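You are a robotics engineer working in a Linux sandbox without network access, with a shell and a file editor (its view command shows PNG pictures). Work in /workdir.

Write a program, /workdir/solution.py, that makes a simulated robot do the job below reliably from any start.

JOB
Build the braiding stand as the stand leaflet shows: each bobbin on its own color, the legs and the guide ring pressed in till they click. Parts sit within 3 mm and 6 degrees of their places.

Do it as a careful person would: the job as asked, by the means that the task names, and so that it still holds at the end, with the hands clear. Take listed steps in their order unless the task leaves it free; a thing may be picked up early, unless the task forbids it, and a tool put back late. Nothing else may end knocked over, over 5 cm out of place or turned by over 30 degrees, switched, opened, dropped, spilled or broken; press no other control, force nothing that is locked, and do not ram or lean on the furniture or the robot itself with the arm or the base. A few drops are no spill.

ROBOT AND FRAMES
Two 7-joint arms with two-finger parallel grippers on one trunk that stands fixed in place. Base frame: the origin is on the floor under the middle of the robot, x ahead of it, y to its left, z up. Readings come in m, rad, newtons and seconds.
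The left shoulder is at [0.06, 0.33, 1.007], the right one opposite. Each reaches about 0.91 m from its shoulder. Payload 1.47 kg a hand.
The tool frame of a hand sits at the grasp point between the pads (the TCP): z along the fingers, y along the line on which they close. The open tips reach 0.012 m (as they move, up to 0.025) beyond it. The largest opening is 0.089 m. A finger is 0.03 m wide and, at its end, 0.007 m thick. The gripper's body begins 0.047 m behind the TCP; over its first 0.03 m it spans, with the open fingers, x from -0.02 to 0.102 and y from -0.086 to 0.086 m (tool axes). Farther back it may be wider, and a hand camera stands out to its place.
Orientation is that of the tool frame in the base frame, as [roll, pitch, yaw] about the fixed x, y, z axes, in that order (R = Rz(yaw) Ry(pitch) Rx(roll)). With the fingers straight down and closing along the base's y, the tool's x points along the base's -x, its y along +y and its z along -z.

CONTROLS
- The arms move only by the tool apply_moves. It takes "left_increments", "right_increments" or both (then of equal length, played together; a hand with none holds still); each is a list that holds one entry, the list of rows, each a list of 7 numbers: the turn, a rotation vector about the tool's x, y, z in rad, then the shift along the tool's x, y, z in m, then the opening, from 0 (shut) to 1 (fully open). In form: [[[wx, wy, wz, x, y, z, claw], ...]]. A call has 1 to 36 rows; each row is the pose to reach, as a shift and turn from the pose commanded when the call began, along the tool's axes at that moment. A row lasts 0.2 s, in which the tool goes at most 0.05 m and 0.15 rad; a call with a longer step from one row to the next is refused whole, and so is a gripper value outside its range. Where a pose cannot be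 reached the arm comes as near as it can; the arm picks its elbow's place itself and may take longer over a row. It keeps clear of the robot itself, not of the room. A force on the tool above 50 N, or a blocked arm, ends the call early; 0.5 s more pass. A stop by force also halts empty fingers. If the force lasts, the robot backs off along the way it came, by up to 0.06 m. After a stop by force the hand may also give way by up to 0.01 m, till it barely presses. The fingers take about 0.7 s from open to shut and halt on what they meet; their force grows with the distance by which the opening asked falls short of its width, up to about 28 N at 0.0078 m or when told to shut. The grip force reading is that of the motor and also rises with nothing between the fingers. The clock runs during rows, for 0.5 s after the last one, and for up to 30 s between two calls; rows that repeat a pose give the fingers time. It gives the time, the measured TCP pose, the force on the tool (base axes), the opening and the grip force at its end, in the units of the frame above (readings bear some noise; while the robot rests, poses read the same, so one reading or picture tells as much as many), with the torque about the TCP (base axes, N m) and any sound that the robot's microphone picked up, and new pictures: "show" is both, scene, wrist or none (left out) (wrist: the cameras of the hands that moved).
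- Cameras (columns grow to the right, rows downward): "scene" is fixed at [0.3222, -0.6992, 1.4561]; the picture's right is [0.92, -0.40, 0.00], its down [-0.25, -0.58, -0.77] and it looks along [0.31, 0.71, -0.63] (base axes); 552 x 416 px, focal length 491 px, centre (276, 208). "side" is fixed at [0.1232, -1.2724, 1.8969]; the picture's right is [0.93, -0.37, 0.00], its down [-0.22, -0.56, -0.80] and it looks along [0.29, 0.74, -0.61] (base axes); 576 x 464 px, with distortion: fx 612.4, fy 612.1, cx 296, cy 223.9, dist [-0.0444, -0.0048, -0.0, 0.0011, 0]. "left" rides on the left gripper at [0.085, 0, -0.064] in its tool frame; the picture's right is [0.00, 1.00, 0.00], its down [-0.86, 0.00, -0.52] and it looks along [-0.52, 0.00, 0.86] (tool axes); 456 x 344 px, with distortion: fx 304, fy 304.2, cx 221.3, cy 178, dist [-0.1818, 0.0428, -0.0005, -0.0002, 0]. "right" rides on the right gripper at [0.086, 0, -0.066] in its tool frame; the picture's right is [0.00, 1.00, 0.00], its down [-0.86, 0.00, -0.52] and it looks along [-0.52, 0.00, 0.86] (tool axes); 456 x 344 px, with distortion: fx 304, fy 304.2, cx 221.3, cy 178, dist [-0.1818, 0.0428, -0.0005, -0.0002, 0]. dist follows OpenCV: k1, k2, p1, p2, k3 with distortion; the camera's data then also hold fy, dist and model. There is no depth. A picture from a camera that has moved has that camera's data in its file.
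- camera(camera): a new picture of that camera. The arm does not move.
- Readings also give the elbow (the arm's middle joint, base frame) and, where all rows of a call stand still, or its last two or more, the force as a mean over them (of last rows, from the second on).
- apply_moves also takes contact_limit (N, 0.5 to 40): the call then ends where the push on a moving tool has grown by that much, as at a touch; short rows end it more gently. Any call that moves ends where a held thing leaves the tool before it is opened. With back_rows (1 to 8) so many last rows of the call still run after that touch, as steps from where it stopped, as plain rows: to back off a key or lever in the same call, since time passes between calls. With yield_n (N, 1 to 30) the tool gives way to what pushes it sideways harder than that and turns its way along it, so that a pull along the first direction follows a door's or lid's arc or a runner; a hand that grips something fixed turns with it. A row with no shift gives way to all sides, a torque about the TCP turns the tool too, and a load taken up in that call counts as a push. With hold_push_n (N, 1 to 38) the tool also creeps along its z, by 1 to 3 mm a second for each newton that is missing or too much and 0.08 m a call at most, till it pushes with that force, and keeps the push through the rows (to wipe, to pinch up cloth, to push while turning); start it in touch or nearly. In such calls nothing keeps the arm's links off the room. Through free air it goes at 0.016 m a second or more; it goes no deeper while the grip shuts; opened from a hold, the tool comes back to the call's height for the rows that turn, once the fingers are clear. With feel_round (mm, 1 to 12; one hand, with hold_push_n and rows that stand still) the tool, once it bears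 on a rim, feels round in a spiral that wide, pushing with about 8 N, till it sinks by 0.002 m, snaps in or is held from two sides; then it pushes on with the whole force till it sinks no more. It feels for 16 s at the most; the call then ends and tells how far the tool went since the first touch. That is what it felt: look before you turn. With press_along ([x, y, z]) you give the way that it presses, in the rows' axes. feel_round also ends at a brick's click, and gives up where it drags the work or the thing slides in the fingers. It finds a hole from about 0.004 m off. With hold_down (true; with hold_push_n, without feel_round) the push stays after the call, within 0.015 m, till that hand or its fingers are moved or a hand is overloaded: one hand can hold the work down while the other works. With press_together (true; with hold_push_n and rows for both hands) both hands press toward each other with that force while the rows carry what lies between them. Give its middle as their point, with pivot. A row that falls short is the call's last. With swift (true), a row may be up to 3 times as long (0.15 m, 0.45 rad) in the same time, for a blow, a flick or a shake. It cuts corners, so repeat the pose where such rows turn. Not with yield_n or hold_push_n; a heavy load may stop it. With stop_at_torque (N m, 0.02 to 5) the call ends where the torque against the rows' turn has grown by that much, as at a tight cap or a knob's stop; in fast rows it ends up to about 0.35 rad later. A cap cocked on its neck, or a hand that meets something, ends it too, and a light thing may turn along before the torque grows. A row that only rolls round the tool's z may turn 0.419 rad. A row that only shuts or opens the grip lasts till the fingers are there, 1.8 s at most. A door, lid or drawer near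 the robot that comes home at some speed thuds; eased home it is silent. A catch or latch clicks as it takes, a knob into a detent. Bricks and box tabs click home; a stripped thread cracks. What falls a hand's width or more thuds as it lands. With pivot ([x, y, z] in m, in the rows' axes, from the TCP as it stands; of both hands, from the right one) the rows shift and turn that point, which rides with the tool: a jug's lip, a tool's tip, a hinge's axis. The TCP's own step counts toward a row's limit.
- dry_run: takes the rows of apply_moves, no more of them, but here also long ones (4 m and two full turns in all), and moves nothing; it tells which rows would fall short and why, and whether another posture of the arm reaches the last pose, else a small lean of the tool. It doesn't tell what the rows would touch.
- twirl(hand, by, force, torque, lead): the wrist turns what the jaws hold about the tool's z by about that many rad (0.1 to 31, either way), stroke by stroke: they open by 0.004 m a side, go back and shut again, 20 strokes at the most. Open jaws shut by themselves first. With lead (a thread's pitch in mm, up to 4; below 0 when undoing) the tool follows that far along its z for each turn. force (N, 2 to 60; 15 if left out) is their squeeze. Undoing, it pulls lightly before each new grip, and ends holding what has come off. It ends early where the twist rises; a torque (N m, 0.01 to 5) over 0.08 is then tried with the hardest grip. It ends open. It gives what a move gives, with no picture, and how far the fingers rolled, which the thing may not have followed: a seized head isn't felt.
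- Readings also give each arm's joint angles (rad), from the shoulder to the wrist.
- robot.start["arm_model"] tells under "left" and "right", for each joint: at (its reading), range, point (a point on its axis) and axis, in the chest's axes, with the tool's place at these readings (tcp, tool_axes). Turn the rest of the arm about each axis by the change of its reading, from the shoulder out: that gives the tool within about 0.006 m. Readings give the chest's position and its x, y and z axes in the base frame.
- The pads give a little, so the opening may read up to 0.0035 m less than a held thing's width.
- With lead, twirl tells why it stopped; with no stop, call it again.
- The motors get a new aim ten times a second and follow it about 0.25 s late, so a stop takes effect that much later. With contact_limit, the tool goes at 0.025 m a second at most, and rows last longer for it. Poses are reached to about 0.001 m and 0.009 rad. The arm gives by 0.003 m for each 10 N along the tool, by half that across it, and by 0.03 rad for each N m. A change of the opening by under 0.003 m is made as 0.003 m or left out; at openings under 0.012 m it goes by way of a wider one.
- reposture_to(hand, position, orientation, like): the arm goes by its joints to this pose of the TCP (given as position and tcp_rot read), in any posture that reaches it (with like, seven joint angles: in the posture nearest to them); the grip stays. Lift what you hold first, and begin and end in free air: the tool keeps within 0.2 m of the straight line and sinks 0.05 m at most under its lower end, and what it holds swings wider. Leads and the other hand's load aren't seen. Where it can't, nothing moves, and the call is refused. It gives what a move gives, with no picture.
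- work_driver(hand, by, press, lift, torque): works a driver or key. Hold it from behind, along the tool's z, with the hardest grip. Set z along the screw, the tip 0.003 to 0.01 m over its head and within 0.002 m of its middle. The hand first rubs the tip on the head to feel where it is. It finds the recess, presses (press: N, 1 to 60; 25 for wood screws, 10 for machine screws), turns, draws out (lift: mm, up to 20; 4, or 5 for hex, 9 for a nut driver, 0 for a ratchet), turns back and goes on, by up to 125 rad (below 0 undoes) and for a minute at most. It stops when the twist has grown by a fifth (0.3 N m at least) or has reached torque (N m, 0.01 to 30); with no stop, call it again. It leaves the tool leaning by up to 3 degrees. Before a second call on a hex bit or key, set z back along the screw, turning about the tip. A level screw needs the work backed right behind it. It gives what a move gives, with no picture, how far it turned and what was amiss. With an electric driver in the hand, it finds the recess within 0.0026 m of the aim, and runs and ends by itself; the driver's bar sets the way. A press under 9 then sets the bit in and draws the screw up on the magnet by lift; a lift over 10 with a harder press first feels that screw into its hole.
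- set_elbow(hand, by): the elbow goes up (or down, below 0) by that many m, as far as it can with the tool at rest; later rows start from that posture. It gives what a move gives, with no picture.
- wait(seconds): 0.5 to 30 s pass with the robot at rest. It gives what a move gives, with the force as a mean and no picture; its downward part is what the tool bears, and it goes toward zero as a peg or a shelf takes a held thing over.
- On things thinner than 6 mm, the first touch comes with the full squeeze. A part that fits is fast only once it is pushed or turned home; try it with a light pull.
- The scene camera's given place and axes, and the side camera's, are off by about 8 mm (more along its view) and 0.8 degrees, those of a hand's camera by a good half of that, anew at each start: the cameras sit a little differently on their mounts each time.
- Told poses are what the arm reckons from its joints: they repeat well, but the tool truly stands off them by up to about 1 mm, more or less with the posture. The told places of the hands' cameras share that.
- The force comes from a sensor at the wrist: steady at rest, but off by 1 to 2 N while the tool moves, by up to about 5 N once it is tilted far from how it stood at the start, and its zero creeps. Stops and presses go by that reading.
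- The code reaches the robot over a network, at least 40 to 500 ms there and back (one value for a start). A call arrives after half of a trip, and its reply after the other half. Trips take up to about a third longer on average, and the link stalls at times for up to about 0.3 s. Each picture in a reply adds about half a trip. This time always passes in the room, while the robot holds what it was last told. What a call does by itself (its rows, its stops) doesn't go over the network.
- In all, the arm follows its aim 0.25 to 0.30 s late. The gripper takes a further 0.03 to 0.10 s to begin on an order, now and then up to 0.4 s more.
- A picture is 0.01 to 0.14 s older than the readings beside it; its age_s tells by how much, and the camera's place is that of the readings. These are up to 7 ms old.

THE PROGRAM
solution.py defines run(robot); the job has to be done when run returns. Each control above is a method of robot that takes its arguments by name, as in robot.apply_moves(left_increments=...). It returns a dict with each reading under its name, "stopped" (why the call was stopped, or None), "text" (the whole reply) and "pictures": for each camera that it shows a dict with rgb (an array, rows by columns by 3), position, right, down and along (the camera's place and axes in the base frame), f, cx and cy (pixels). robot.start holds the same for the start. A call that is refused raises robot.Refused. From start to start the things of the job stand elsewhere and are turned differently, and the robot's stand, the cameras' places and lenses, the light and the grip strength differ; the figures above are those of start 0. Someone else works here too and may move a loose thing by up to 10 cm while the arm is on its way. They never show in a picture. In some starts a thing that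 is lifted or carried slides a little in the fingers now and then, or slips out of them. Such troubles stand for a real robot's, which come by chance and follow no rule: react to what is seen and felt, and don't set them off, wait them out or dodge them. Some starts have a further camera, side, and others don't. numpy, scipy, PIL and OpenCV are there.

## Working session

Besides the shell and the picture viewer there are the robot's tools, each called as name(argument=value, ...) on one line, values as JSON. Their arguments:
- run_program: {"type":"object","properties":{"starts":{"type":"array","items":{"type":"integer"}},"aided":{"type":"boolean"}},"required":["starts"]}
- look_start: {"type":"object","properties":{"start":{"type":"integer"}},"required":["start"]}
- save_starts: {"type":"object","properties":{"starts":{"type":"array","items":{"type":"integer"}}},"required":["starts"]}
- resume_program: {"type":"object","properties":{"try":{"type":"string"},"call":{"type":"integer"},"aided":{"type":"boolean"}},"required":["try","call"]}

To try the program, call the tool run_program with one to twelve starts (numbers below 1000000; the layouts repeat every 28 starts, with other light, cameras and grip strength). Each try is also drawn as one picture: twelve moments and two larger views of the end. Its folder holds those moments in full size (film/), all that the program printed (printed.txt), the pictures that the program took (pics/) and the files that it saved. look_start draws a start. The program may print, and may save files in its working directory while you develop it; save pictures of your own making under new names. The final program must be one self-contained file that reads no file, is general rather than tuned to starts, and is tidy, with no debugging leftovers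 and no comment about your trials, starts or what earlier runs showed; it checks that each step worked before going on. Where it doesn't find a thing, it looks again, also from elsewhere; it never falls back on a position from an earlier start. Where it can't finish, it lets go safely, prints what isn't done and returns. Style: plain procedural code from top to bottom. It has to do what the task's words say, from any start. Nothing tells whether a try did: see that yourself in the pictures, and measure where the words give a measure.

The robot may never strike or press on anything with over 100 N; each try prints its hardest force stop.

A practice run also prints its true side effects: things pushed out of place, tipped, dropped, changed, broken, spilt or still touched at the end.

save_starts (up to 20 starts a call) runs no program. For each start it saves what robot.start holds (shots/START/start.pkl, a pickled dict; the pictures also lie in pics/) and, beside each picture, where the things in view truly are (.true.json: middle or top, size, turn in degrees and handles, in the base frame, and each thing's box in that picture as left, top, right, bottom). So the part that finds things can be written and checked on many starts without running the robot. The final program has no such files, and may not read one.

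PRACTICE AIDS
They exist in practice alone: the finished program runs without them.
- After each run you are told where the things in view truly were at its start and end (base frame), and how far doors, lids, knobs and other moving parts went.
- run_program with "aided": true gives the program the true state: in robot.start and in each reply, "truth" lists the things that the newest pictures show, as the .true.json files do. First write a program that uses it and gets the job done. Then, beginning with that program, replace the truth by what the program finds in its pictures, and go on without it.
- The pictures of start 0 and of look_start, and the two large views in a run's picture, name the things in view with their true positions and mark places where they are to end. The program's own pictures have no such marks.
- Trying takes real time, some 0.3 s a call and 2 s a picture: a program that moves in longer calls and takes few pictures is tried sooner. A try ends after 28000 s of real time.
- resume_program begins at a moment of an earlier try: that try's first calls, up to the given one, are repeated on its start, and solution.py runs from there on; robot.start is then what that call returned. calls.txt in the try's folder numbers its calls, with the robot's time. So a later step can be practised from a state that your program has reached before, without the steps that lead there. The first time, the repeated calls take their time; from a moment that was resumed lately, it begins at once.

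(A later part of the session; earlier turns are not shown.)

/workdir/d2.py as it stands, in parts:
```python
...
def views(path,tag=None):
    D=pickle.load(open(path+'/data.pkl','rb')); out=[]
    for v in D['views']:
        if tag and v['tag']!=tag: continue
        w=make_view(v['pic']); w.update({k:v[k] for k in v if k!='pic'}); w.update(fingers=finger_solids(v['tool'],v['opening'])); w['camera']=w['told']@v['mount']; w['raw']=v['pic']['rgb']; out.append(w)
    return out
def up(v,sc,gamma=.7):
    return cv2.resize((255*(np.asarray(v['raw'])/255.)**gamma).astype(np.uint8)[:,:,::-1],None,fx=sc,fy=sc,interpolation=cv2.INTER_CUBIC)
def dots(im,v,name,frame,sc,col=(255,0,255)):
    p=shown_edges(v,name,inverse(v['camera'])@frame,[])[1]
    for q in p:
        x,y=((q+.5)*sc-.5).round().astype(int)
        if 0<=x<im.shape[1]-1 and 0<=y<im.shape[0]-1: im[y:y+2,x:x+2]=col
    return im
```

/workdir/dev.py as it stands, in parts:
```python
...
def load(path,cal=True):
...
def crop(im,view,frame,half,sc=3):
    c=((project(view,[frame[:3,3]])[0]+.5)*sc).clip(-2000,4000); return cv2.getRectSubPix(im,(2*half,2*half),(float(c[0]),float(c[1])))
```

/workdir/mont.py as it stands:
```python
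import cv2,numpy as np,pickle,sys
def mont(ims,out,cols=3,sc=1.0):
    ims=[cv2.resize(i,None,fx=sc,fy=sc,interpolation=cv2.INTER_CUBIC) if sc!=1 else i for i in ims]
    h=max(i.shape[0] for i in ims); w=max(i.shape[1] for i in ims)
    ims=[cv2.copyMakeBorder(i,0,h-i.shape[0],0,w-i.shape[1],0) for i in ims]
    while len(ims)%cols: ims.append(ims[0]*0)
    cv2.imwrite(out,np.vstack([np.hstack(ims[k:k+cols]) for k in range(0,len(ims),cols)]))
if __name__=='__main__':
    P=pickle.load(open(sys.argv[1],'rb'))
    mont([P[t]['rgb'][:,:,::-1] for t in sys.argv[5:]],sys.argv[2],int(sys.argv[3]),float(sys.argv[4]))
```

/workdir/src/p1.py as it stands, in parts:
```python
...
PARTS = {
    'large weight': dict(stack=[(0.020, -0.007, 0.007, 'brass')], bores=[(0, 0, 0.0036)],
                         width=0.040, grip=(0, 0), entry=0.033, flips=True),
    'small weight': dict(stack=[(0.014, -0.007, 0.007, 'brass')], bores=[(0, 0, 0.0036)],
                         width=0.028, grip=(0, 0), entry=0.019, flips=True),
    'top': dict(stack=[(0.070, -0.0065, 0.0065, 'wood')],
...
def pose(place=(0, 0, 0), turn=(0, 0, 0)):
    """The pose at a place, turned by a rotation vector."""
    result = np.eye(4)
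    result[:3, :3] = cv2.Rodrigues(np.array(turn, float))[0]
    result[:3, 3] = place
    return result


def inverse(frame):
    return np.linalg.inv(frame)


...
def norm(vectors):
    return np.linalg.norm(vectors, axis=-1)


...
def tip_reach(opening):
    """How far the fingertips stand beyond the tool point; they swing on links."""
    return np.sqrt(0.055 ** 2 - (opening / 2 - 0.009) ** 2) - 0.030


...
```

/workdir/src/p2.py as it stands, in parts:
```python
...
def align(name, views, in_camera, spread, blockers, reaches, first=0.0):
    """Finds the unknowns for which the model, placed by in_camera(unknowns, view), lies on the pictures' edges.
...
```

```bash
cd /workdir; cat src/p2.py src/p3.py
```

```text
# ---------------------------------------------------------------- pictures

def make_view(picture):
    """A picture with its camera's pose as told and as calibrated."""
    told = pose(picture['position'])
    told[:3, :3] = Rotation.from_matrix(np.array([picture[k] for k in ('right', 'down', 'along')]).T).as_matrix()
    return dict(told=told, camera=told, fingers=[], lens=np.array(picture.get('dist', np.zeros(5)), float),
                focal=np.array([picture['f'], picture.get('fy', picture['f'])]),
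                centre=np.array([picture['cx'], picture['cy']]),
                image=cv2.GaussianBlur(np.asarray(picture['rgb'], np.float32), (0, 0), 0.7))


def pixels(view, points):
    """Where points, given in the camera's frame, fall in its picture."""
    depth = np.maximum(points[..., 2], 1e-3)
    x, y = np.clip(points[..., 0] / depth, -1.3, 1.3), np.clip(points[..., 1] / depth, -1.3, 1.3)
    k1, k2, p1, p2, k3 = view['lens']
    r2 = x * x + y * y
    gain = 1 + r2 * (k1 + r2 * (k2 + r2 * k3))
    return np.stack([x * gain + 2 * p1 * x * y + p2 * (r2 + 2 * x * x),
                     y * gain + 2 * p2 * x * y + p1 * (r2 + 2 * y * y)], -1) * view['focal'] + view['centre']


def project(view, points):
    return pixels(view, moved(inverse(view['camera']), points))


def rays(view, places):
    """The directions, in the base frame, in which the camera sees these pixels."""
    flat = cv2.undistortPoints(((np.array(places) - view['centre']) / view['focal'])[:, None], np.eye(3), view['lens'])
    return np.c_[flat[:, 0], np.ones(len(flat))] @ view['camera'][:3, :3].T


def in_picture(view, places, border=3):
    rows, columns = view['image'].shape[:2]
    return (places > border).all(-1) & (places < (columns - border - 1, rows - border - 1)).all(-1)


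def sample(image, places):
    return cv2.remap(image, places.astype(np.float32), None, cv2.INTER_LINEAR, borderMode=cv2.BORDER_REPLICATE)


def circle(x, y, z, radius):
    """Points and tangents of a level circle."""
    angles = np.linspace(0, 2 * np.pi, int(np.clip(radius * 3000, 16, 120)), endpoint=False)
    cos, sin = np.cos(angles), np.sin(angles)
    return np.c_[x + radius * cos, y + radius * sin, z + 0 * cos, -sin, cos, 0 * cos]


def outline(name, eye):
    """Points and tangents of the edges that the base or a part shows to an eye, in its own frame."""
    if name == 'base':
        return np.vstack([circle(x, y, 0, SPOT_RADIUS) for x, y in SPOTS.values()]
                         + [circle(x, y, 0, 0.0052) for x, y in SOCKETS])
    part, away, edges = PARTS[name], np.hypot(eye[0], eye[1]), []
    for radius, low, high, _ in part['stack']:
        edges += [circle(0, 0, low, radius), circle(0, 0, high, radius)]
        if away > 1.5 * radius and high - low > 0.003:
            for angle in np.arctan2(eye[1], eye[0]) + np.arccos(radius / away) * np.array([-1, 1]):
                edges.append([(radius * np.cos(angle), radius * np.sin(angle), z, 0, 0, 1)
                              for z in np.arange(low + 0.001, high, 0.002)])
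    edges = np.vstack(edges)
    edges = [edges[~hidden(part_solids(name, np.eye(4)), edges[:, :3], eye, -0.0001)]]
    near = np.copysign(height_of(name) / 2, eye[2])
    if abs(eye[2]) > abs(near) + 0.2 * away:
        far = -near
        if 'funnel' in part and near > 0:
            edges.append(circle(0, 0, near, part['funnel'][0]))
            near -= part['funnel'][1]
        for x, y, radius in part['bores']:
            edges.append(circle(x, y, near, radius))
            if radius > 0.01:
                bottom = circle(x, y, far, radius)
                mouth = bottom[:, :2] + (eye - bottom[:, :3])[:, :2] * (near - far) / (eye[2] - far)
                edges.append(bottom[norm(mouth) < radius - 0.001])
    return np.vstack(edges)


def shown_edges(view, name, in_camera, blockers):
    """The edge points in view: in the model's frame, in the picture, and the direction across each."""
    edges, eye = outline(name, inverse(in_camera)[:3, 3]), view['camera'][:3, 3]
    places, points = pixels(view, moved(in_camera, edges[:, :3])), moved(view['camera'] @ in_camera, edges[:, :3])
    seen = (in_picture(view, places) & ~hidden(blockers, points, eye, -0.0003)
            & ~hidden(view['fingers'], points, eye, 0.0008))
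    edges, places = edges[seen], places[seen]
    along = unit(pixels(view, moved(in_camera, edges[:, :3] + 1e-4 * edges[:, 3:])) - places)
    return edges[:, :3], places, np.c_[along[:, 1], -along[:, 0]]


def match_edges(view, name, in_camera, blockers, reach):
    """For each edge point that the camera can see: the picture's edge within reach pixels across it."""
    points, places, across = shown_edges(view, name, in_camera, blockers)
    if not len(points):
        return points, places, across, np.zeros(0)
    along = np.c_[-across[:, 1], across[:, 0]]
    steps = np.arange(-reach - 2, reach + 2.01, 0.25)
    colours = sum(sample(view['image'], (places + side * along)[:, None] + steps[:, None] * across[:, None])
                  for side in (-1, 0, 1)) / 3
    slope, steps = norm(colours[:, 8:] - colours[:, :-8]), steps[4:-4]
    crest = np.zeros_like(slope)
    crest[:, 1:-1] = slope[:, 1:-1] * (slope[:, 1:-1] >= np.maximum(slope[:, 2:], slope[:, :-2]))
    best = (np.sqrt(crest) * np.exp(-0.5 * (steps / reach) ** 2)).argmax(1)
    strength = crest[np.arange(len(best)), best]
    weights = np.maximum(slope - 0.7 * strength[:, None], 0) * (np.abs(steps - steps[best, None]) < 1.1)
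    offset = (weights @ steps) / (weights.sum(1) + 1e-9)
    noise = 2.5 + 0.025 * colours.mean((1, 2))
    return points, places + offset[:, None] * across, across, np.clip((strength / noise - 1) / 2, 0, 1)


def align(name, views, in_camera, spread, blockers, reaches, first=0.0):
    """Finds the unknowns for which the model, placed by in_camera(unknowns, view), lies on the pictures' edges.

    spread tells how far each unknown may be expected from 0. Also gives the share of edges met in each view.
    """
    spread = np.array(spread, float)
    scaled = first / (spread + 1e-12)
    for reach in reaches:
        matches = [match_edges(view, name, in_camera(scaled * spread, view), blockers, reach) for view in views]
        trust = np.concatenate([match[3] for match in matches])

        def misses(values):
            return np.concatenate([((pixels(view, moved(in_camera(values * spread, view), points)) - found)
                                    * across).sum(1) for view, (points, found, across, _) in zip(views, matches)])

        start = misses(scaled)
        slopes = np.array([(misses(scaled + 0.01 * axis) - start) / 0.01 for axis in np.eye(len(spread))]).T
        step = np.zeros(len(spread))
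        for _ in range(6):
            weighted = slopes.T * trust / (1 + ((start + slopes @ step) / (0.25 * reach)) ** 2)
            step = -np.linalg.solve(weighted @ slopes + np.eye(len(spread)), weighted @ start + scaled)
        scaled = scaled + step
    met = np.split(trust * np.exp(-0.5 * (misses(scaled) / 0.7) ** 2), np.cumsum([len(m[3]) for m in matches])[:-1])
    return scaled * spread, [share.sum() / max(len(share), 25) for share in met]


def fit(name, frame, views, spread, blockers, reaches=(6, 4, 3, 2, 2)):
    """Corrects a pose by the pictures; spread is along and about the base's axes."""
    def corrected(change):
        return pose(frame[:3, 3] + change[:3], change[3:]) @ shifted(frame, -frame[:3, 3])

    change, shares = align(name, views, lambda change, view: inverse(view['camera']) @ corrected(change),
                           spread, blockers, reaches)
    return corrected(change), shares


def spot_blobs(view, colour):
    """The larger blobs of a spot's colour, as their pixels."""
    hue, saturation, value = np.moveaxis(cv2.cvtColor(view['image'] / 255, cv2.COLOR_RGB2HSV), -1, 0)
    middle, width, least = {'red': (9, 13, 0.68), 'yellow': (48, 11, 0.6), 'green': (112, 35, 0.3),
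                            'blue': (228, 17, 0.4)}[colour]
    mask = (np.abs((hue - middle + 180) % 360 - 180) < width) & (saturation > least) & (value > 0.15)
    count, labels, stats, _ = cv2.connectedComponentsWithStats(mask.astype(np.uint8))
    largest = sorted(range(1, count), key=lambda k: -stats[k, cv2.CC_STAT_AREA])[:5]
    return [np.argwhere(labels == k)[:, ::-1].astype(np.float32) for k in largest if stats[k, cv2.CC_STAT_AREA] > 40]


def spot_base(view):
    """The stand's frame from three or four of the coloured spots in one picture, or None."""
    seen = {}
    for colour in SPOTS:
        seen[colour] = [None]
        for blob in spot_blobs(view, colour):
            ways = rays(view, cv2.convexHull(blob)[:, 0])
            if len(ways) > 4 and (ways[:, 2] < -0.2).all():
                moments = cv2.moments((ways[:, :2] / -ways[:, 2:] * 1000).astype(np.float32))
                seen[colour].append((complex(moments['m10'], moments['m01']) / (moments['m00'] + 1e-9) / 1000,
                                     np.sqrt(moments['m00'] / np.pi) / 1000))
    best, least = None, 0.012
    for blobs in itertools.product(*seen.values()):
        used = [(complex(*SPOTS[colour]), *blob) for colour, blob in zip(SPOTS, blobs) if blob]
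        if len(used) < 3:
            continue
        model, found, radii = np.array(used).T
        (factor, middle), *_ = np.linalg.lstsq(np.c_[model, np.ones(len(model))], found, rcond=None)
        drop = 1 / (abs(factor) + 1e-9)
        error = (np.abs(factor * model + middle - found).max() * drop + 0.004 * (4 - len(used))
                 + np.abs(radii.real * drop - SPOT_RADIUS).mean())
        place = view['camera'][:3, 3] + drop * np.array([middle.real, middle.imag, -1])
        if error < least and 0.55 < place[2] < 0.95:
            best, least = pose(place, np.angle(factor) * UP), error
    return best


# ---------------------------------------------------------------- finding parts

def visible(view, points, blockers):
    eye = view['camera'][:3, 3]
    return (in_picture(view, project(view, points)) & ~hidden(view['fingers'], points, eye, 0.003)
            & ~hidden(blockers, points, eye))


def board_colour(views, stand):
    """The colour in which a camera sees the lit board."""
    grid = np.mgrid[-1:1:24j, -1:1:48j].reshape(2, -1).T * BOARD_HALF * 0.95 + BOARD_MIDDLE
    points = moved(stand, np.c_[grid, np.full(len(grid), BOARD_Z)])
    points = points[ground_height(stand, points) < points[:, 2] + 0.002]
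    colours = np.vstack([sample(view['image'], project(view, points)[None])[0][visible(view, points, [])]
                         for view in views])
    low, high = np.percentile(colours[:, 2], (55, 90))
    return np.median(colours[(colours[:, 2] >= low) & (colours[:, 2] <= high)], 0)


def likeness(view, material):
    """For each pixel, from 0 to 1, how much it looks like a material. Colours are taken against the board's."""
    if material not in view:
        red, green, blue = np.moveaxis(np.log(view['image'] / view['board']['colour'] + 0.06), -1, 0)
        chroma, hue = np.hypot(red - green, blue - green), np.degrees(np.arctan2(blue - green, red - green))
        if material == 'black':
            size = int(0.06 * view['focal'][0] / (view['camera'][2, 3] - view['board']['height']))
            around = cv2.morphologyEx(green, cv2.MORPH_CLOSE, np.ones((size, size)))
            fits = expit((0.24 - chroma) / 0.03) * expit((around - green - 0.36) / 0.1)
        else:
            low, high, least = HUES[material]
            fits = expit((hue - low) / 2) * expit((high - hue) / 2) * expit((chroma / least - 1) * 8)
        view[material] = fits.astype(np.float32)
    return view[material]


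def silhouette(name, frame, eye):
    """Points of a screen through a part's middle, and which piece the eye sees there: -1 is just beside the part."""
    solids, stack = part_solids(name, frame), PARTS[name]['stack']
    size, pitch = np.hypot(radius_of(name), height_of(name) / 2) + 0.005, max(radius_of(name) / 9, 0.0025)
    way = unit(frame[:3, 3] - eye)
    across = unit(np.cross(way, (0.8, 0.6, 0)))
    grid = np.mgrid[-size:size:pitch, -size:size:pitch].reshape(2, -1).T
    points = frame[:3, 3] + grid @ np.array([across, np.cross(way, across)])
    points = points[hidden(solids, 2 * points - eye, eye, 0.002 + pitch)]
    behind, pieces = 2 * points - eye, np.full(len(points), -1)
    upper_end_shows = bool(way @ frame[:3, 2] < 0)
    for k in range(len(stack))[::1 if upper_end_shows else -1]:
        pieces[hidden([solids[k]], behind, eye)] = k
    for _, _, radius in PARTS[name]['bores'][:1]:
        mouth = stack[-1][2] if upper_end_shows else stack[0][1]
        keep = ~hidden([cylinder(frame, radius, mouth - 1e-4, mouth + 1e-4)], behind, eye)
        points, pieces = points[keep], pieces[keep]
    return points, pieces


def colour_match(name, frame, shifts, views, blockers):
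    """For each shift of a part's pose: how well the colours fill its shape and stop at its outline, up to 1."""
    materials = {k: piece[3] for k, piece in enumerate(PARTS[name]['stack']) if piece[3] != 'gloss'}
    sums, counts = np.zeros((2, len(shifts))), np.zeros((2, 1))
    for view in views:
        points, pieces = silhouette(name, frame, view['camera'][:3, 3])
        seen = visible(view, points + radius_of(name) * unit(view['camera'][:3, 3] - points), blockers)
        if not seen.any():
            continue
        places, pieces = project(view, points[seen] + shifts[:, None]), pieces[seen]
        fits = {material: sample(likeness(view, material), places) for material in set(materials.values())}
        sums[0] += sum(fits[material][:, pieces == k].sum(1) for k, material in materials.items())
        sums[1] += np.max(list(fits.values()), 0)[:, pieces < 0].sum(1)
        counts += [[np.isin(pieces, list(materials)).sum()], [(pieces < 0).sum()]]
    inside, beside = sums / np.maximum(counts, 40)
    return inside - (0.3 if name == 'ring' else 0.8) * beside


def direction_match(name, frame, shifts, views, blockers, blur):
    """For each shift of a part's pose: how well the pictures' edges, blurred by that many m, run along its own."""
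    total, count = np.zeros(len(shifts)), 0
    for view in views:
        width = max(0.5, round(2 * blur * view['focal'][0] / norm((frame - view['camera'])[:3, 3])) / 2)
        if width not in view:
            down, right = np.gradient(np.log(view['image'] + 12), axis=(0, 1))
            doubled = np.dstack([(right ** 2 - down ** 2).sum(2), (2 * right * down).sum(2)])
            view[width] = cv2.GaussianBlur(doubled / (norm(doubled)[..., None] + 0.004), (0, 0), width)
        points, _, across = shown_edges(view, name, inverse(view['camera']) @ frame, blockers)
        if len(points):
            found = sample(view[width], project(view, moved(frame, points) + shifts[:, None]))
            total += (found * np.c_[across[:, 0] ** 2 - across[:, 1] ** 2, 2 * across.prod(1)]).sum((1, 2))
            count += len(points)
    return total / max(count, 60)


def resting_heights(name, frame, places, stand):
    """The height of a part's middle where, turned like that, it rests on what lies under each place."""
    skin = np.vstack([circle(0, 0, z, radius * share)[::2, :3] for radius, low, high, _ in PARTS[name]['stack']
                      for z in np.linspace(low, high, 2 + int((high - low) / 0.015)) for share in (1, 0.6)])
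    skin = skin @ frame[:3, :3].T
    return (ground_height(stand, places[:, None] + skin) - skin[:, 2]).max(1)


def attitudes(name, uneven):
    """The ways in which a part may be turned at rest: on an end, on its side, or leaning over an edge."""
    part, long = PARTS[name], height_of(name) > 2 * radius_of(name)
    tilts = [np.pi / 2] * long + ([0.27, 0.55] + [1.1] * long) * uneven
    if name in LEGS:
        tilts = [np.pi / 2] + [np.pi / 2 - 0.15, np.pi / 2 + 0.15] * uneven
    turns = np.linspace(0, 2 * np.pi, 36 if name in LEGS else 12, endpoint=False)
    frames = [np.eye(4)] + [pose(turn=turn * UP) @ pose(turn=(0, tilt, 0)) for tilt in tilts for turn in turns]
    return frames if part['flips'] or name in LEGS else frames + [frame @ FLIP for frame in frames]


def colour_peaks(name, views, stand, blockers):
    """The places on the table where the views agree on a patch of a part's main colour."""
    stack, pitch = PARTS[name]['stack'][:2], 0.005
    grid = np.moveaxis(np.mgrid[-0.27:0.28:pitch, -0.56:0.56:pitch, 0:1], 0, -1)
    points = moved(stand, grid.reshape(-1, 3))
    points[:, 2] = ground_height(stand, points) + min(radius_of(name), height_of(name) / 2)
    coloured = blockers + [cylinder(stand @ pose((x, y, 0)), SPOT_RADIUS, -0.001, 0) for x, y in SPOTS.values()]
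    votes, counts, main = np.zeros((3, len(points)))
    for view in views:
        eye, seen, places = view['camera'][:3, 3], visible(view, points, []), project(view, points)[None]
        fits = np.array([sample(likeness(view, piece[3]), places)[0] for piece in stack])
        lit = np.flatnonzero(seen & (fits.max(0) > 0.05))
        seen[lit] = ~hidden(coloured, 2 * points[lit] - eye, eye, 0.002)
        votes, counts, main = votes + fits.max(0) * seen, counts + seen, np.maximum(main, fits[-1] * seen)
    votes, main = (votes / (counts + 0.7)).reshape(grid.shape[:2]), main.reshape(grid.shape[:2])
    size = np.sqrt(radius_of(name) * max(radius_of(name), height_of(name) / 2)) / pitch
    votes = gaussian_filter(votes, 0.6 * size) - gaussian_filter(votes, 2 * size)
    votes *= np.minimum(8 * gaussian_filter(main, size), 1)
    peaks = np.flatnonzero((votes == maximum_filter(votes, int(2 * size) + 1)) & (votes > 0.3 * votes.max() + 0.01))
    return points[peaks[np.argsort(-votes.ravel()[peaks])][:5]]


def judge(name, frame, views, blockers, spread):
    """Fits a pose to the pictures' edges. Gives its merit, up to 1, and the fitted pose."""
    scale = max(view['focal'][0] / norm((frame - view['camera'])[:3, 3]) for view in views)
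    reaches = np.maximum(np.array([0.0025, 0.002, 0.001, 0.0006]) * scale, 1.5).round(1)
    turns = np.arange(18) * np.pi / 36 if name == 'top' else [0]
    fits = [fit(name, frame @ pose(turn=turn * UP), views, spread, blockers, reaches) for turn in turns]
    frame, shares = max(fits, key=lambda result: sum(result[1]))
    here = name, frame, np.zeros((1, 3)), views, blockers
    return (np.mean(shares) + direction_match(*here, 0)[0] + colour_match(*here)[0]) / 3, frame


def views_of(place, views, blockers):
    """The views that show a place, nearest first."""
    showing = [view for view in views if visible(view, place + [[0, 0, 0.012]], blockers)[0]]
    return sorted(showing, key=lambda view: norm(view['camera'][:3, 3] - place))


def search_near(name, place, views, stand, blockers):
    """The best pose for a part that rests near a place, and its merit."""
    views = views_of(place, views, blockers)
    if not views:
        return 0.0, None
    window = max(0.015, 0.35 * height_of(name))
    places = place + np.mgrid[-window:window + 1e-4:0.003, -window:window + 1e-4:0.003, 0:1].reshape(3, -1).T
    uneven = bool(np.ptp(ground_height(stand, place + circle(0, 0, 0, window + radius_of(name))[:, :3])) > 0.003)
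    guesses = []
    for frame in attitudes(name, uneven):
        places[:, 2] = resting_heights(name, frame, places, stand)
        middle = places[len(places) // 2]
        around = name, shifted(frame, middle), places - middle, views[:3], blockers
        scores = colour_match(*around) + 2 * direction_match(*around, 0.0012)
        guesses.append((scores.max(), shifted(frame, places[scores.argmax()])))
    results = []
    for _, frame in guesses[:1] + sorted(guesses[1:], key=lambda guess: -guess[0])[:5]:
        upright = frame[2, 2]
        lean = 0.004 if abs(upright) == 1 else 0.15 if uneven else 0.03
        merit, frame = judge(name, frame, views, blockers, (0.003, 0.003, 0.0015, lean, lean, 0.15))
        if abs(upright) == 1 or abs(frame[2, 2]) < 0.99 or name == 'top':
            results.append((merit - 0.02 * (upright < 1) - 0.06 * (upright < -0.5), frame))
    return max(results, key=lambda result: result[0])


def find_parts(names, views, stand, known):
    """Searches the whole table for these parts; the best matches claim their places first."""
    blockers = [solid for name, frame in known.items() for solid in part_solids(name, frame)]
    matches = [(*search_near(name, place, views, stand, blockers), name)
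               for name in names for place in colour_peaks(name, views, stand, blockers)]
    found = {}
    for merit, frame, name in sorted(matches, key=lambda match: -match[0]):
        if merit > LEAST_MERIT and name not in found and distance_to(blockers, frame[:3, 3]) > 0.005:
            found[name] = frame
            blockers = blockers + part_solids(name, frame)
    return found
```

```bash
cd /workdir; sed -n '331,345p' runs/016_start3/log.txt | grep -v "judge take_stock\|align" | cut -c1-290; grep -n "ring\|snap\|click" runs/016_start0/log.txt | cut -c1-200 | tail -22; tail -22 runs/016_start0/log.txt | cut -c1-170
```

```text
1151.0   plan right 5.53 pick tilt 60 turn -0.7 place tilt 60 turn 1.1 grasp [ 0.   0.  23.7] 0.3s
1151.0 CHOOSE blue bobbin left seat 0.8s
1151.0   plan left 0.88 pick tilt 20 turn -0.5 place tilt 20 turn -0.1 grasp [ 0.   0.  21.7] 0.5s
1154.3     set_fingers l [0.674  0.0633 0.8688] lag [-0.1  0.  -0.5] F [ 0.1 -0.3 -0.6] op 0.0436   
1161.7   judge look_again blue bobbin 0.80 [-0.7 -0.8 -1. ]
1161.7   search 0.80 (array([-0.7, -0.9, -0.9]), 0.1)
1161.7   search 0.67 (array([0.3, 0.2, 0.8]), 0.2)
1161.7   look True [0.6351 0.3032 0.7658] 0.2 truth wound bobbin err [ 0.1 -0.8 -0.2] tilt 0 1.4s
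1161.7   plan left 0.90 pick tilt 20 turn -0.5 place tilt 20 turn -0.1 grasp [-0.  -0.  23.7] 0.6s
1165.7     set_fingers l [0.6119 0.3178 0.8423] lag [ 0.4  0.  -0.3] F [ 0.2 -0.3 -0.3] op 0.0436   
1171.2     feel_to l [0.6278 0.3068 0.7876] lag [-0.3 -0.4 -0.5] F [ 0.2 -0.3 -0.2] op 0.0436   
1172.8     set_fingers l [0.6277 0.3069 0.7877] lag [-0.3 -0.2 -0.3] F [ 0.1 -0.3 -0.3] op 0.029   
1177.6     move l [0.6605 0.2123 0.9658] lag [-72.  209.7  -0.3] F [ 0.6 -0.6 -0.4] op 0.0 thud stopped in row 3 (left hand): the held thing left the tool; the commanded pose is now the measured one [-0.265, 0.283, 0.471, 1.836, -0.021, 0.724, -0.344]
1177.6 SETBACK stopped in row 3 (left hand): the held thing left the tool; the commanded pose is now the measured one
1179.0     set_fingers l [0.6606 0.2126 0.9661] lag [0.1 0.3 0.3] F [ 0.3 -0.3 -0.6] op 0.0139   
8:  66.4 STOCK 30s [0.69   0.0148 0.7718] [0.6895 0.015  0.7705] {'leg 1': ([0.559, 0.185, 0.822], 0.0), 'leg 2': ([0.62, 0.185, 0.822], 0.1), 'leg 3': ([0.68, 0.185, 0.822], 0.1), 'leg 4': ([0.739, 0
197: 406.4     bear_down r [ 0.7196 -0.0238  0.8842] lag [0.9 0.9 9.9] F [-2.4 -1.8 11.6] op 0.016 snap  
220: 445.8     bear_down l [0.7225 0.0531 0.8873] lag [ 2.  -0.1  8. ] F [3.1 0.2 8.6] op 0.016 snap  
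258: 498.3     bear_down l [ 0.6536 -0.0207  0.916 ] lag [ 2.1 -1.3 15.7] F [ 0.5  1.3 17.5] op 0.008 snap  
296: 547.6     bear_down l [0.6525 0.0517 0.911 ] lag [ 2.6 -1.2 18.1] F [-0.4  1.3 20.5] op 0.008 snap  
324: 593.1 CHOOSE ring right seat 0.5s
327: 599.4   judge look_again ring 0.59 [ 0.2  0.  -0.3]
330: 599.4   look True [ 0.7449 -0.3387  0.7486] 0.1 truth guide ring err [-1.1 -0.7 -1.4] tilt 0 4.3s
336: 617.5   in hand 0.48 [ 0.5  0.2  0.   0.7 -0.7] alt 0.48 [ 0.5  0.2  0.   0.8 -1. ]  truth guide ring err [-0.1  0.  -1.5] tilt 0
356: 660.0   in hand 0.50 [-0.3 -0.2 -0.4  0.8 -3.5] alt 0.50 [-0.3 -0.2 -0.4  0.8 -4.7]  truth guide ring err [-1.1 -0.1 -1.9] tilt 0
365: 672.6   judge in_seat ring 0.54 [-0.6  0.9  1.8]
375: 687.2     bear_down r [0.695  0.0187 0.9366] lag [ 2.6  2.2 23.3] F [-2.3 -1.  24.5] op 0.0352 snap  
 660.0   in hand 0.50 [-0.3 -0.2 -0.4  0.8 -3.5] alt 0.50 [-0.3 -0.2 -0.4  0.8 -4.7]  truth guide ring err [-1.1 -0.1 -1.9] tilt 0
 664.5     feel_to r [0.6864 0.0137 0.9307] lag [-0.4  0.4  2.7] F [-0.6 -0.9  3.1] op 0.0536   
 666.6     feel_to r [0.686  0.0139 0.9256] lag [-0.2  0.1 -0.4] F [ 0.1 -0.6 -1. ] op 0.0536   
 667.6     bear_down r [0.6861 0.0141 0.9237] lag [-0.1  0.5  1.3] F [ 0.3 -0.6  2.1] op 0.0536   
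 668.7     bear_down r [0.6862 0.014  0.9237] lag [-0.1  0.8  3.9] F [-0.8  0.1  5. ] op 0.0536   
 669.7     bear_down r [0.6861 0.014  0.9237] lag [0.2 0.8 5.6] F [ 0.1 -0.2  7. ] op 0.0536   
 670.6     bear_down r [0.686  0.014  0.9237] lag [-0.2  0.2 -0.3] F [0.5 0.  0.6] op 0.0536   
 670.6   lowered True [-0.8  0.8  2.7]
 671.6     set_fingers r [0.686  0.014  0.9235] lag [-0.2  0.2 -0.5] F [ 0.2 -0.3 -0.3] op 0.0676   
 672.6   judge in_seat ring 0.54 [-0.6  0.9  1.8]
 674.1     set_fingers r [0.6773 0.0085 0.9825] lag [ 0.3 -0.1  0.2] F [ 0.1 -0.1 -0.5] op 0.0376   
 678.0     feel_to r [0.6951 0.018  0.9421] lag [0.6 0.4 0.5] F [-0.1 -0.3 -0.3] op 0.0376   
 679.2     feel_to r [0.6947 0.0182 0.9378] lag [-0.4  0.2  7.7] F [ 0.2 -0.4  0.4] op 0.0376  touch 
 680.2     bear_down r [0.6949 0.0185 0.9378] lag [0.1 0.3 3.5] F [-0.4 -0.9  3.8] op 0.0376   
 681.3     bear_down r [0.6951 0.0184 0.9378] lag [0.5 0.6 7. ] F [-0.8 -0.5  6.5] op 0.0376   
 682.3     bear_down r [0.6951 0.0182 0.9377] lag [ 1.   0.6 10.4] F [ 0.   0.  10.3] op 0.038   
 683.4     bear_down r [0.6952 0.0185 0.9375] lag [ 1.4  0.8 13.7] F [-0.3 -0.7 14.1] op 0.0384   
 684.4     bear_down r [0.6952 0.0186 0.9374] lag [ 1.8  1.3 17.1] F [-1.4 -1.3 16.9] op 0.0384   
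 685.4     bear_down r [0.6952 0.0184 0.9373] lag [ 2.5  1.6 20.5] F [ 0.3 -0.6 20.6] op 0.0388   
 687.2     bear_down r [0.695  0.0187 0.9366] lag [ 2.6  2.2 23.3] F [-2.3 -1.  24.5] op 0.0352 snap  
 688.6     bear_down r [0.6941 0.0183 0.9364] lag [-0.6  0.1 -0.2] F [-0.1  0.7  0.6] op 0.038  stopped in row 3 (right hand): the held thing left the tool; the commanded
 689.5     set_fingers r [0.6943 0.0179 0.9365] lag [ 0.2 -0.4  0.1] F [-0.4  0.3  0.4] op 0.038   
```

```bash
cd /workdir; cat dev.py d2.py; ls runs/016_start3/film | head -20; python - <<'E'
import pickle
L=pickle.load(open('runs/016_start3/data.pkl','rb'))
for i,v in enumerate(L['views']):
    if v['tag']!='survey': print(i,v['tag'],v['hand'],round(v['time'],1),v['held'] and v['held'][0])
E
```

```text
import os,glob,pickle,time,sys
SRC=''.join(open(f'/workdir/src/p{k}.py').read() for k in range(1,9) if os.path.exists(f'/workdir/src/p{k}.py'))
exec(SRC)
from mont import mont
np.set_printoptions(precision=3,suppress=True,linewidth=170)
SH={'left':np.array([.06,.33,1.007]),'right':np.array([.06,-.33,1.007])}
def load(path,cal=True):
    D=pickle.load(open(path,'rb')); V=[]
    for v in D['views']:
        w=make_view(v['pic']); w.update({k:v[k] for k in v if k!='pic'}); w.update(fingers=finger_solids(v['tool'],v['opening'])); w['camera']=w['told']@v.get('mount',np.eye(4)); V.append(w)
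    job=dict(mount={},shoulder=SH,parts={},done=[],held=None,white={})
    if cal:
        for h in HANDS:
            vs=[v for v in V if v['hand']==h][:6]
            job['stand']=calibrate(job,h,vs)
        for v in V: v['camera']=v['told']@job['mount'][v['hand']]
    T={}
    for tr in [D['truth']]+[v['truth'] for v in V[:12]]:
        for t in tr or []: T[(t['name'],tuple(t['centre']))]=t
    return job,V,list(T.values())
def surveys():
    out=[]
    for p in sorted(glob.glob('/workdir/runs/01[013]_*/data.pkl')):
        if len(pickle.load(open(p,'rb'))['views'])==12: out.append(p)
    return out
KIND={'large counterweight':'large weight','small counterweight':'small weight','wound bobbin':'red bobbin','round stand top':'top','stand leg':'leg 1','guide ring':'ring'}
def draw(view,name,frame,col=(255,0,255),sc=3,im=None):
    im=cv2.resize(view['image'].clip(0,255).astype(np.uint8)[:,:,::-1],None,fx=sc,fy=sc,interpolation=cv2.INTER_CUBIC) if im is None else im
    ic=inverse(view['camera'])@frame; e=outline(name,inverse(ic)[:3,3])
    for p in pixels(view,moved(ic,e[:,:3])):
        x,y=((p+.5)*sc-.5).round().astype(int)
        if 0<=x<im.shape[1]-1 and 0<=y<im.shape[0]-1: im[y:y+2,x:x+2]=col
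    return im
def crop(im,view,frame,half,sc=3):
    c=((project(view,[frame[:3,3]])[0]+.5)*sc).clip(-2000,4000); return cv2.getRectSubPix(im,(2*half,2*half),(float(c[0]),float(c[1])))
from dev import *
import dev
def views(path,tag=None):
    D=pickle.load(open(path+'/data.pkl','rb')); out=[]
    for v in D['views']:
        if tag and v['tag']!=tag: continue
        w=make_view(v['pic']); w.update({k:v[k] for k in v if k!='pic'}); w.update(fingers=finger_solids(v['tool'],v['opening'])); w['camera']=w['told']@v['mount']; w['raw']=v['pic']['rgb']; out.append(w)
    return out
def up(v,sc,gamma=.7):
    return cv2.resize((255*(np.asarray(v['raw'])/255.)**gamma).astype(np.uint8)[:,:,::-1],None,fx=sc,fy=sc,interpolation=cv2.INTER_CUBIC)
def dots(im,v,name,frame,sc,col=(255,0,255)):
    p=shown_edges(v,name,inverse(v['camera'])@frame,[])[1]
    for q in p:
        x,y=((q+.5)*sc-.5).round().astype(int)
        if 0<=x<im.shape[1]-1 and 0<=y<im.shape[0]-1: im[y:y+2,x:x+2]=col
    return im
00_0s.png
01_57s.png
02_124s.png
03_191s.png
04_306s.png
05_482s.png
06_692s.png
07_949s.png
08_1167s.png
09_1439s.png
10_1700s.png
11_2005s.png
14 look_again left 126.1 None
15 look_in_hand left 146.8 large weight
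16 build_in left 170.6 None
17 look_again right 187.7 None
18 look_in_hand right 208.0 small weight
19 build_in right 226.7 None
20 look_again left 248.5 None
21 look_in_hand left 271.3 red bobbin
22 look_in_hand left 284.4 red bobbin
23 look_in_hand left 296.8 red bobbin
38 look_again left 452.3 None
39 look_in_hand left 475.3 red bobbin
40 look_in_hand left 489.0 red bobbin
41 look_in_hand left 501.3 red bobbin
56 look_again left 677.1 None
57 look_again left 719.5 None
58 look_in_hand left 738.9 red bobbin
59 build_in left 758.5 None
60 look_again left 771.0 None
75 look_again left 901.3 None
90 look_again left 1042.0 None
91 look_in_hand left 1063.7 green bobbin
92 build_in left 1083.0 None
93 look_again left 1095.0 None
94 look_in_hand left 1118.4 yellow bobbin
95 build_in left 1151.0 None
96 look_again left 1161.7 None
```

```bash
cd /workdir; cat > t12.py <<'E'
from d2 import *
V=views('runs/016_start3')
ims=[]
for i in (21,39,58):
    v=V[i]; name,g=v['held']
    fr=v['tool']@g
    a=up(v,4); b=dots(up(v,4),v,name,fr,4)
    ims+=[crop(a,v,fr,210,4),crop(b,v,fr,210,4)]
cv2.imwrite('v/a.png',np.vstack([np.hstack(ims[0::2]),np.hstack(ims[1::2])]))
E
python t12.py
```

```text
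(no output)
```

View /workdir/v/a.png

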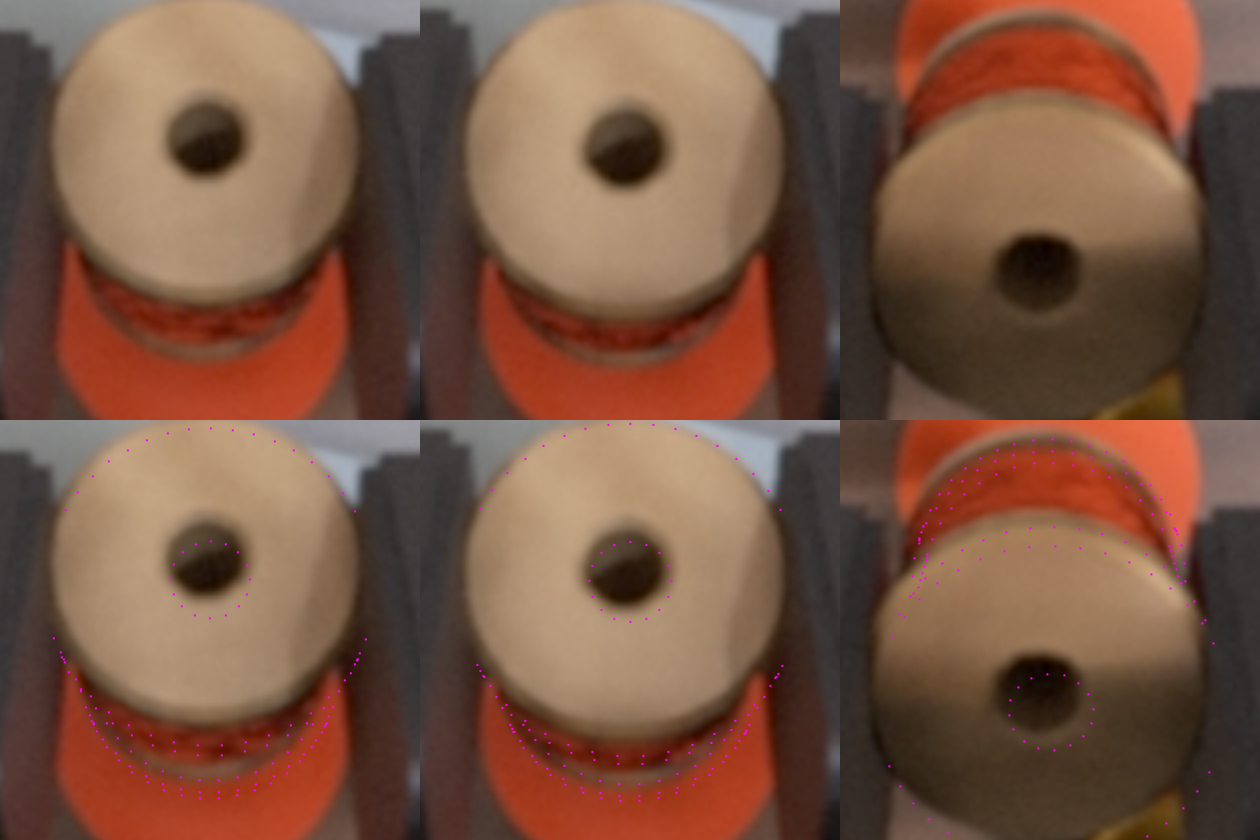

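```bash
cd /workdir; cat > t12.py <<'E'
from d2 import *
from scipy.optimize import least_squares
V=views('runs/016_start3')+views('runs/016_start0')
V=[v for v in V if v['tag']=='look_in_hand' and 'bobbin' in v['held'][0]]
def setm(name,c,rb,rt,th):
    col=name.split()[0]
    PARTS[name]['stack']=[(0.015-c,-.018,-.018+c,'wood'),(0.015,-.018+c,-.018+th-c,'wood'),(0.015-c,-.018+th-c,-.018+th,'wood'),(rt,-.018+th,.018-th,col),(0.015-c,.018-th,.018-th+c,'wood'),(0.015,.018-th+c,.018-c,'wood'),(0.015-c,.018-c,.018,'wood')]
    PARTS[name]['bores']=[(0,0,rb)]
def fitv(v,sp,first=0.,reaches=(5,3,2,2)):
    name,grasp=v['held']; tool=v['tool']; pinch=pose((0,0,tip_reach(.03)-.008))
    slid=lambda c:pinch@pose(c[:3],c[3:6])@inverse(pinch)@grasp
    ch,(s,)=align(name,[v],lambda c,view:inverse(view['camera'])@tool@slid(c),sp,[],reaches,first)
    return ch,s,tool@slid(ch)
ims=[]
for v in [V[i] for i in (0,3,6,7,9,11)]:
    name=v['held'][0]; setm(name,.001,.0032,.0137,.005)
    ch,s,fr=fitv(v,(.0015,.0005,.0007,.004,.015,.004))
    t=min(v['truth'],key=lambda t:norm(fr[:3,3]-t['centre']))
    print(name,ch*1000,round(s,2),(fr[:3,3]-t['centre'])*1000)
    ims.append(crop(dots(up(v,5),v,name,fr,5),v,fr,260,5))
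cv2.imwrite('v/a.png',np.vstack([np.hstack(ims[:3]),np.hstack(ims[3:])]))
E
python t12.py
```

```text
red bobbin [ 1.716 -0.3    0.214  0.156 -2.832  0.154] 0.39 [-0.851  0.216  0.326]
red bobbin [ 1.038 -0.231  0.616  0.853 -7.279  1.516] 0.41 [-0.114 -1.341  1.073]
red bobbin [ 1.55  -1.144  0.069  0.645 -9.077  0.079] 0.52 [-0.477  0.445 -0.35 ]
green bobbin [ 0.828 -0.907 -0.641 -0.48  26.836 -0.128] 0.52 [ 0.291 -1.046  1.739]
red bobbin [-0.2    0.531  0.168 -1.864 -5.364 -0.655] 0.46 [-0.064 -0.616 -1.257]
yellow bobbin [ 1.593  0.114 -1.736  0.444  0.729 -0.   ] 0.44 [ 1.377 -0.406  1.821]
```

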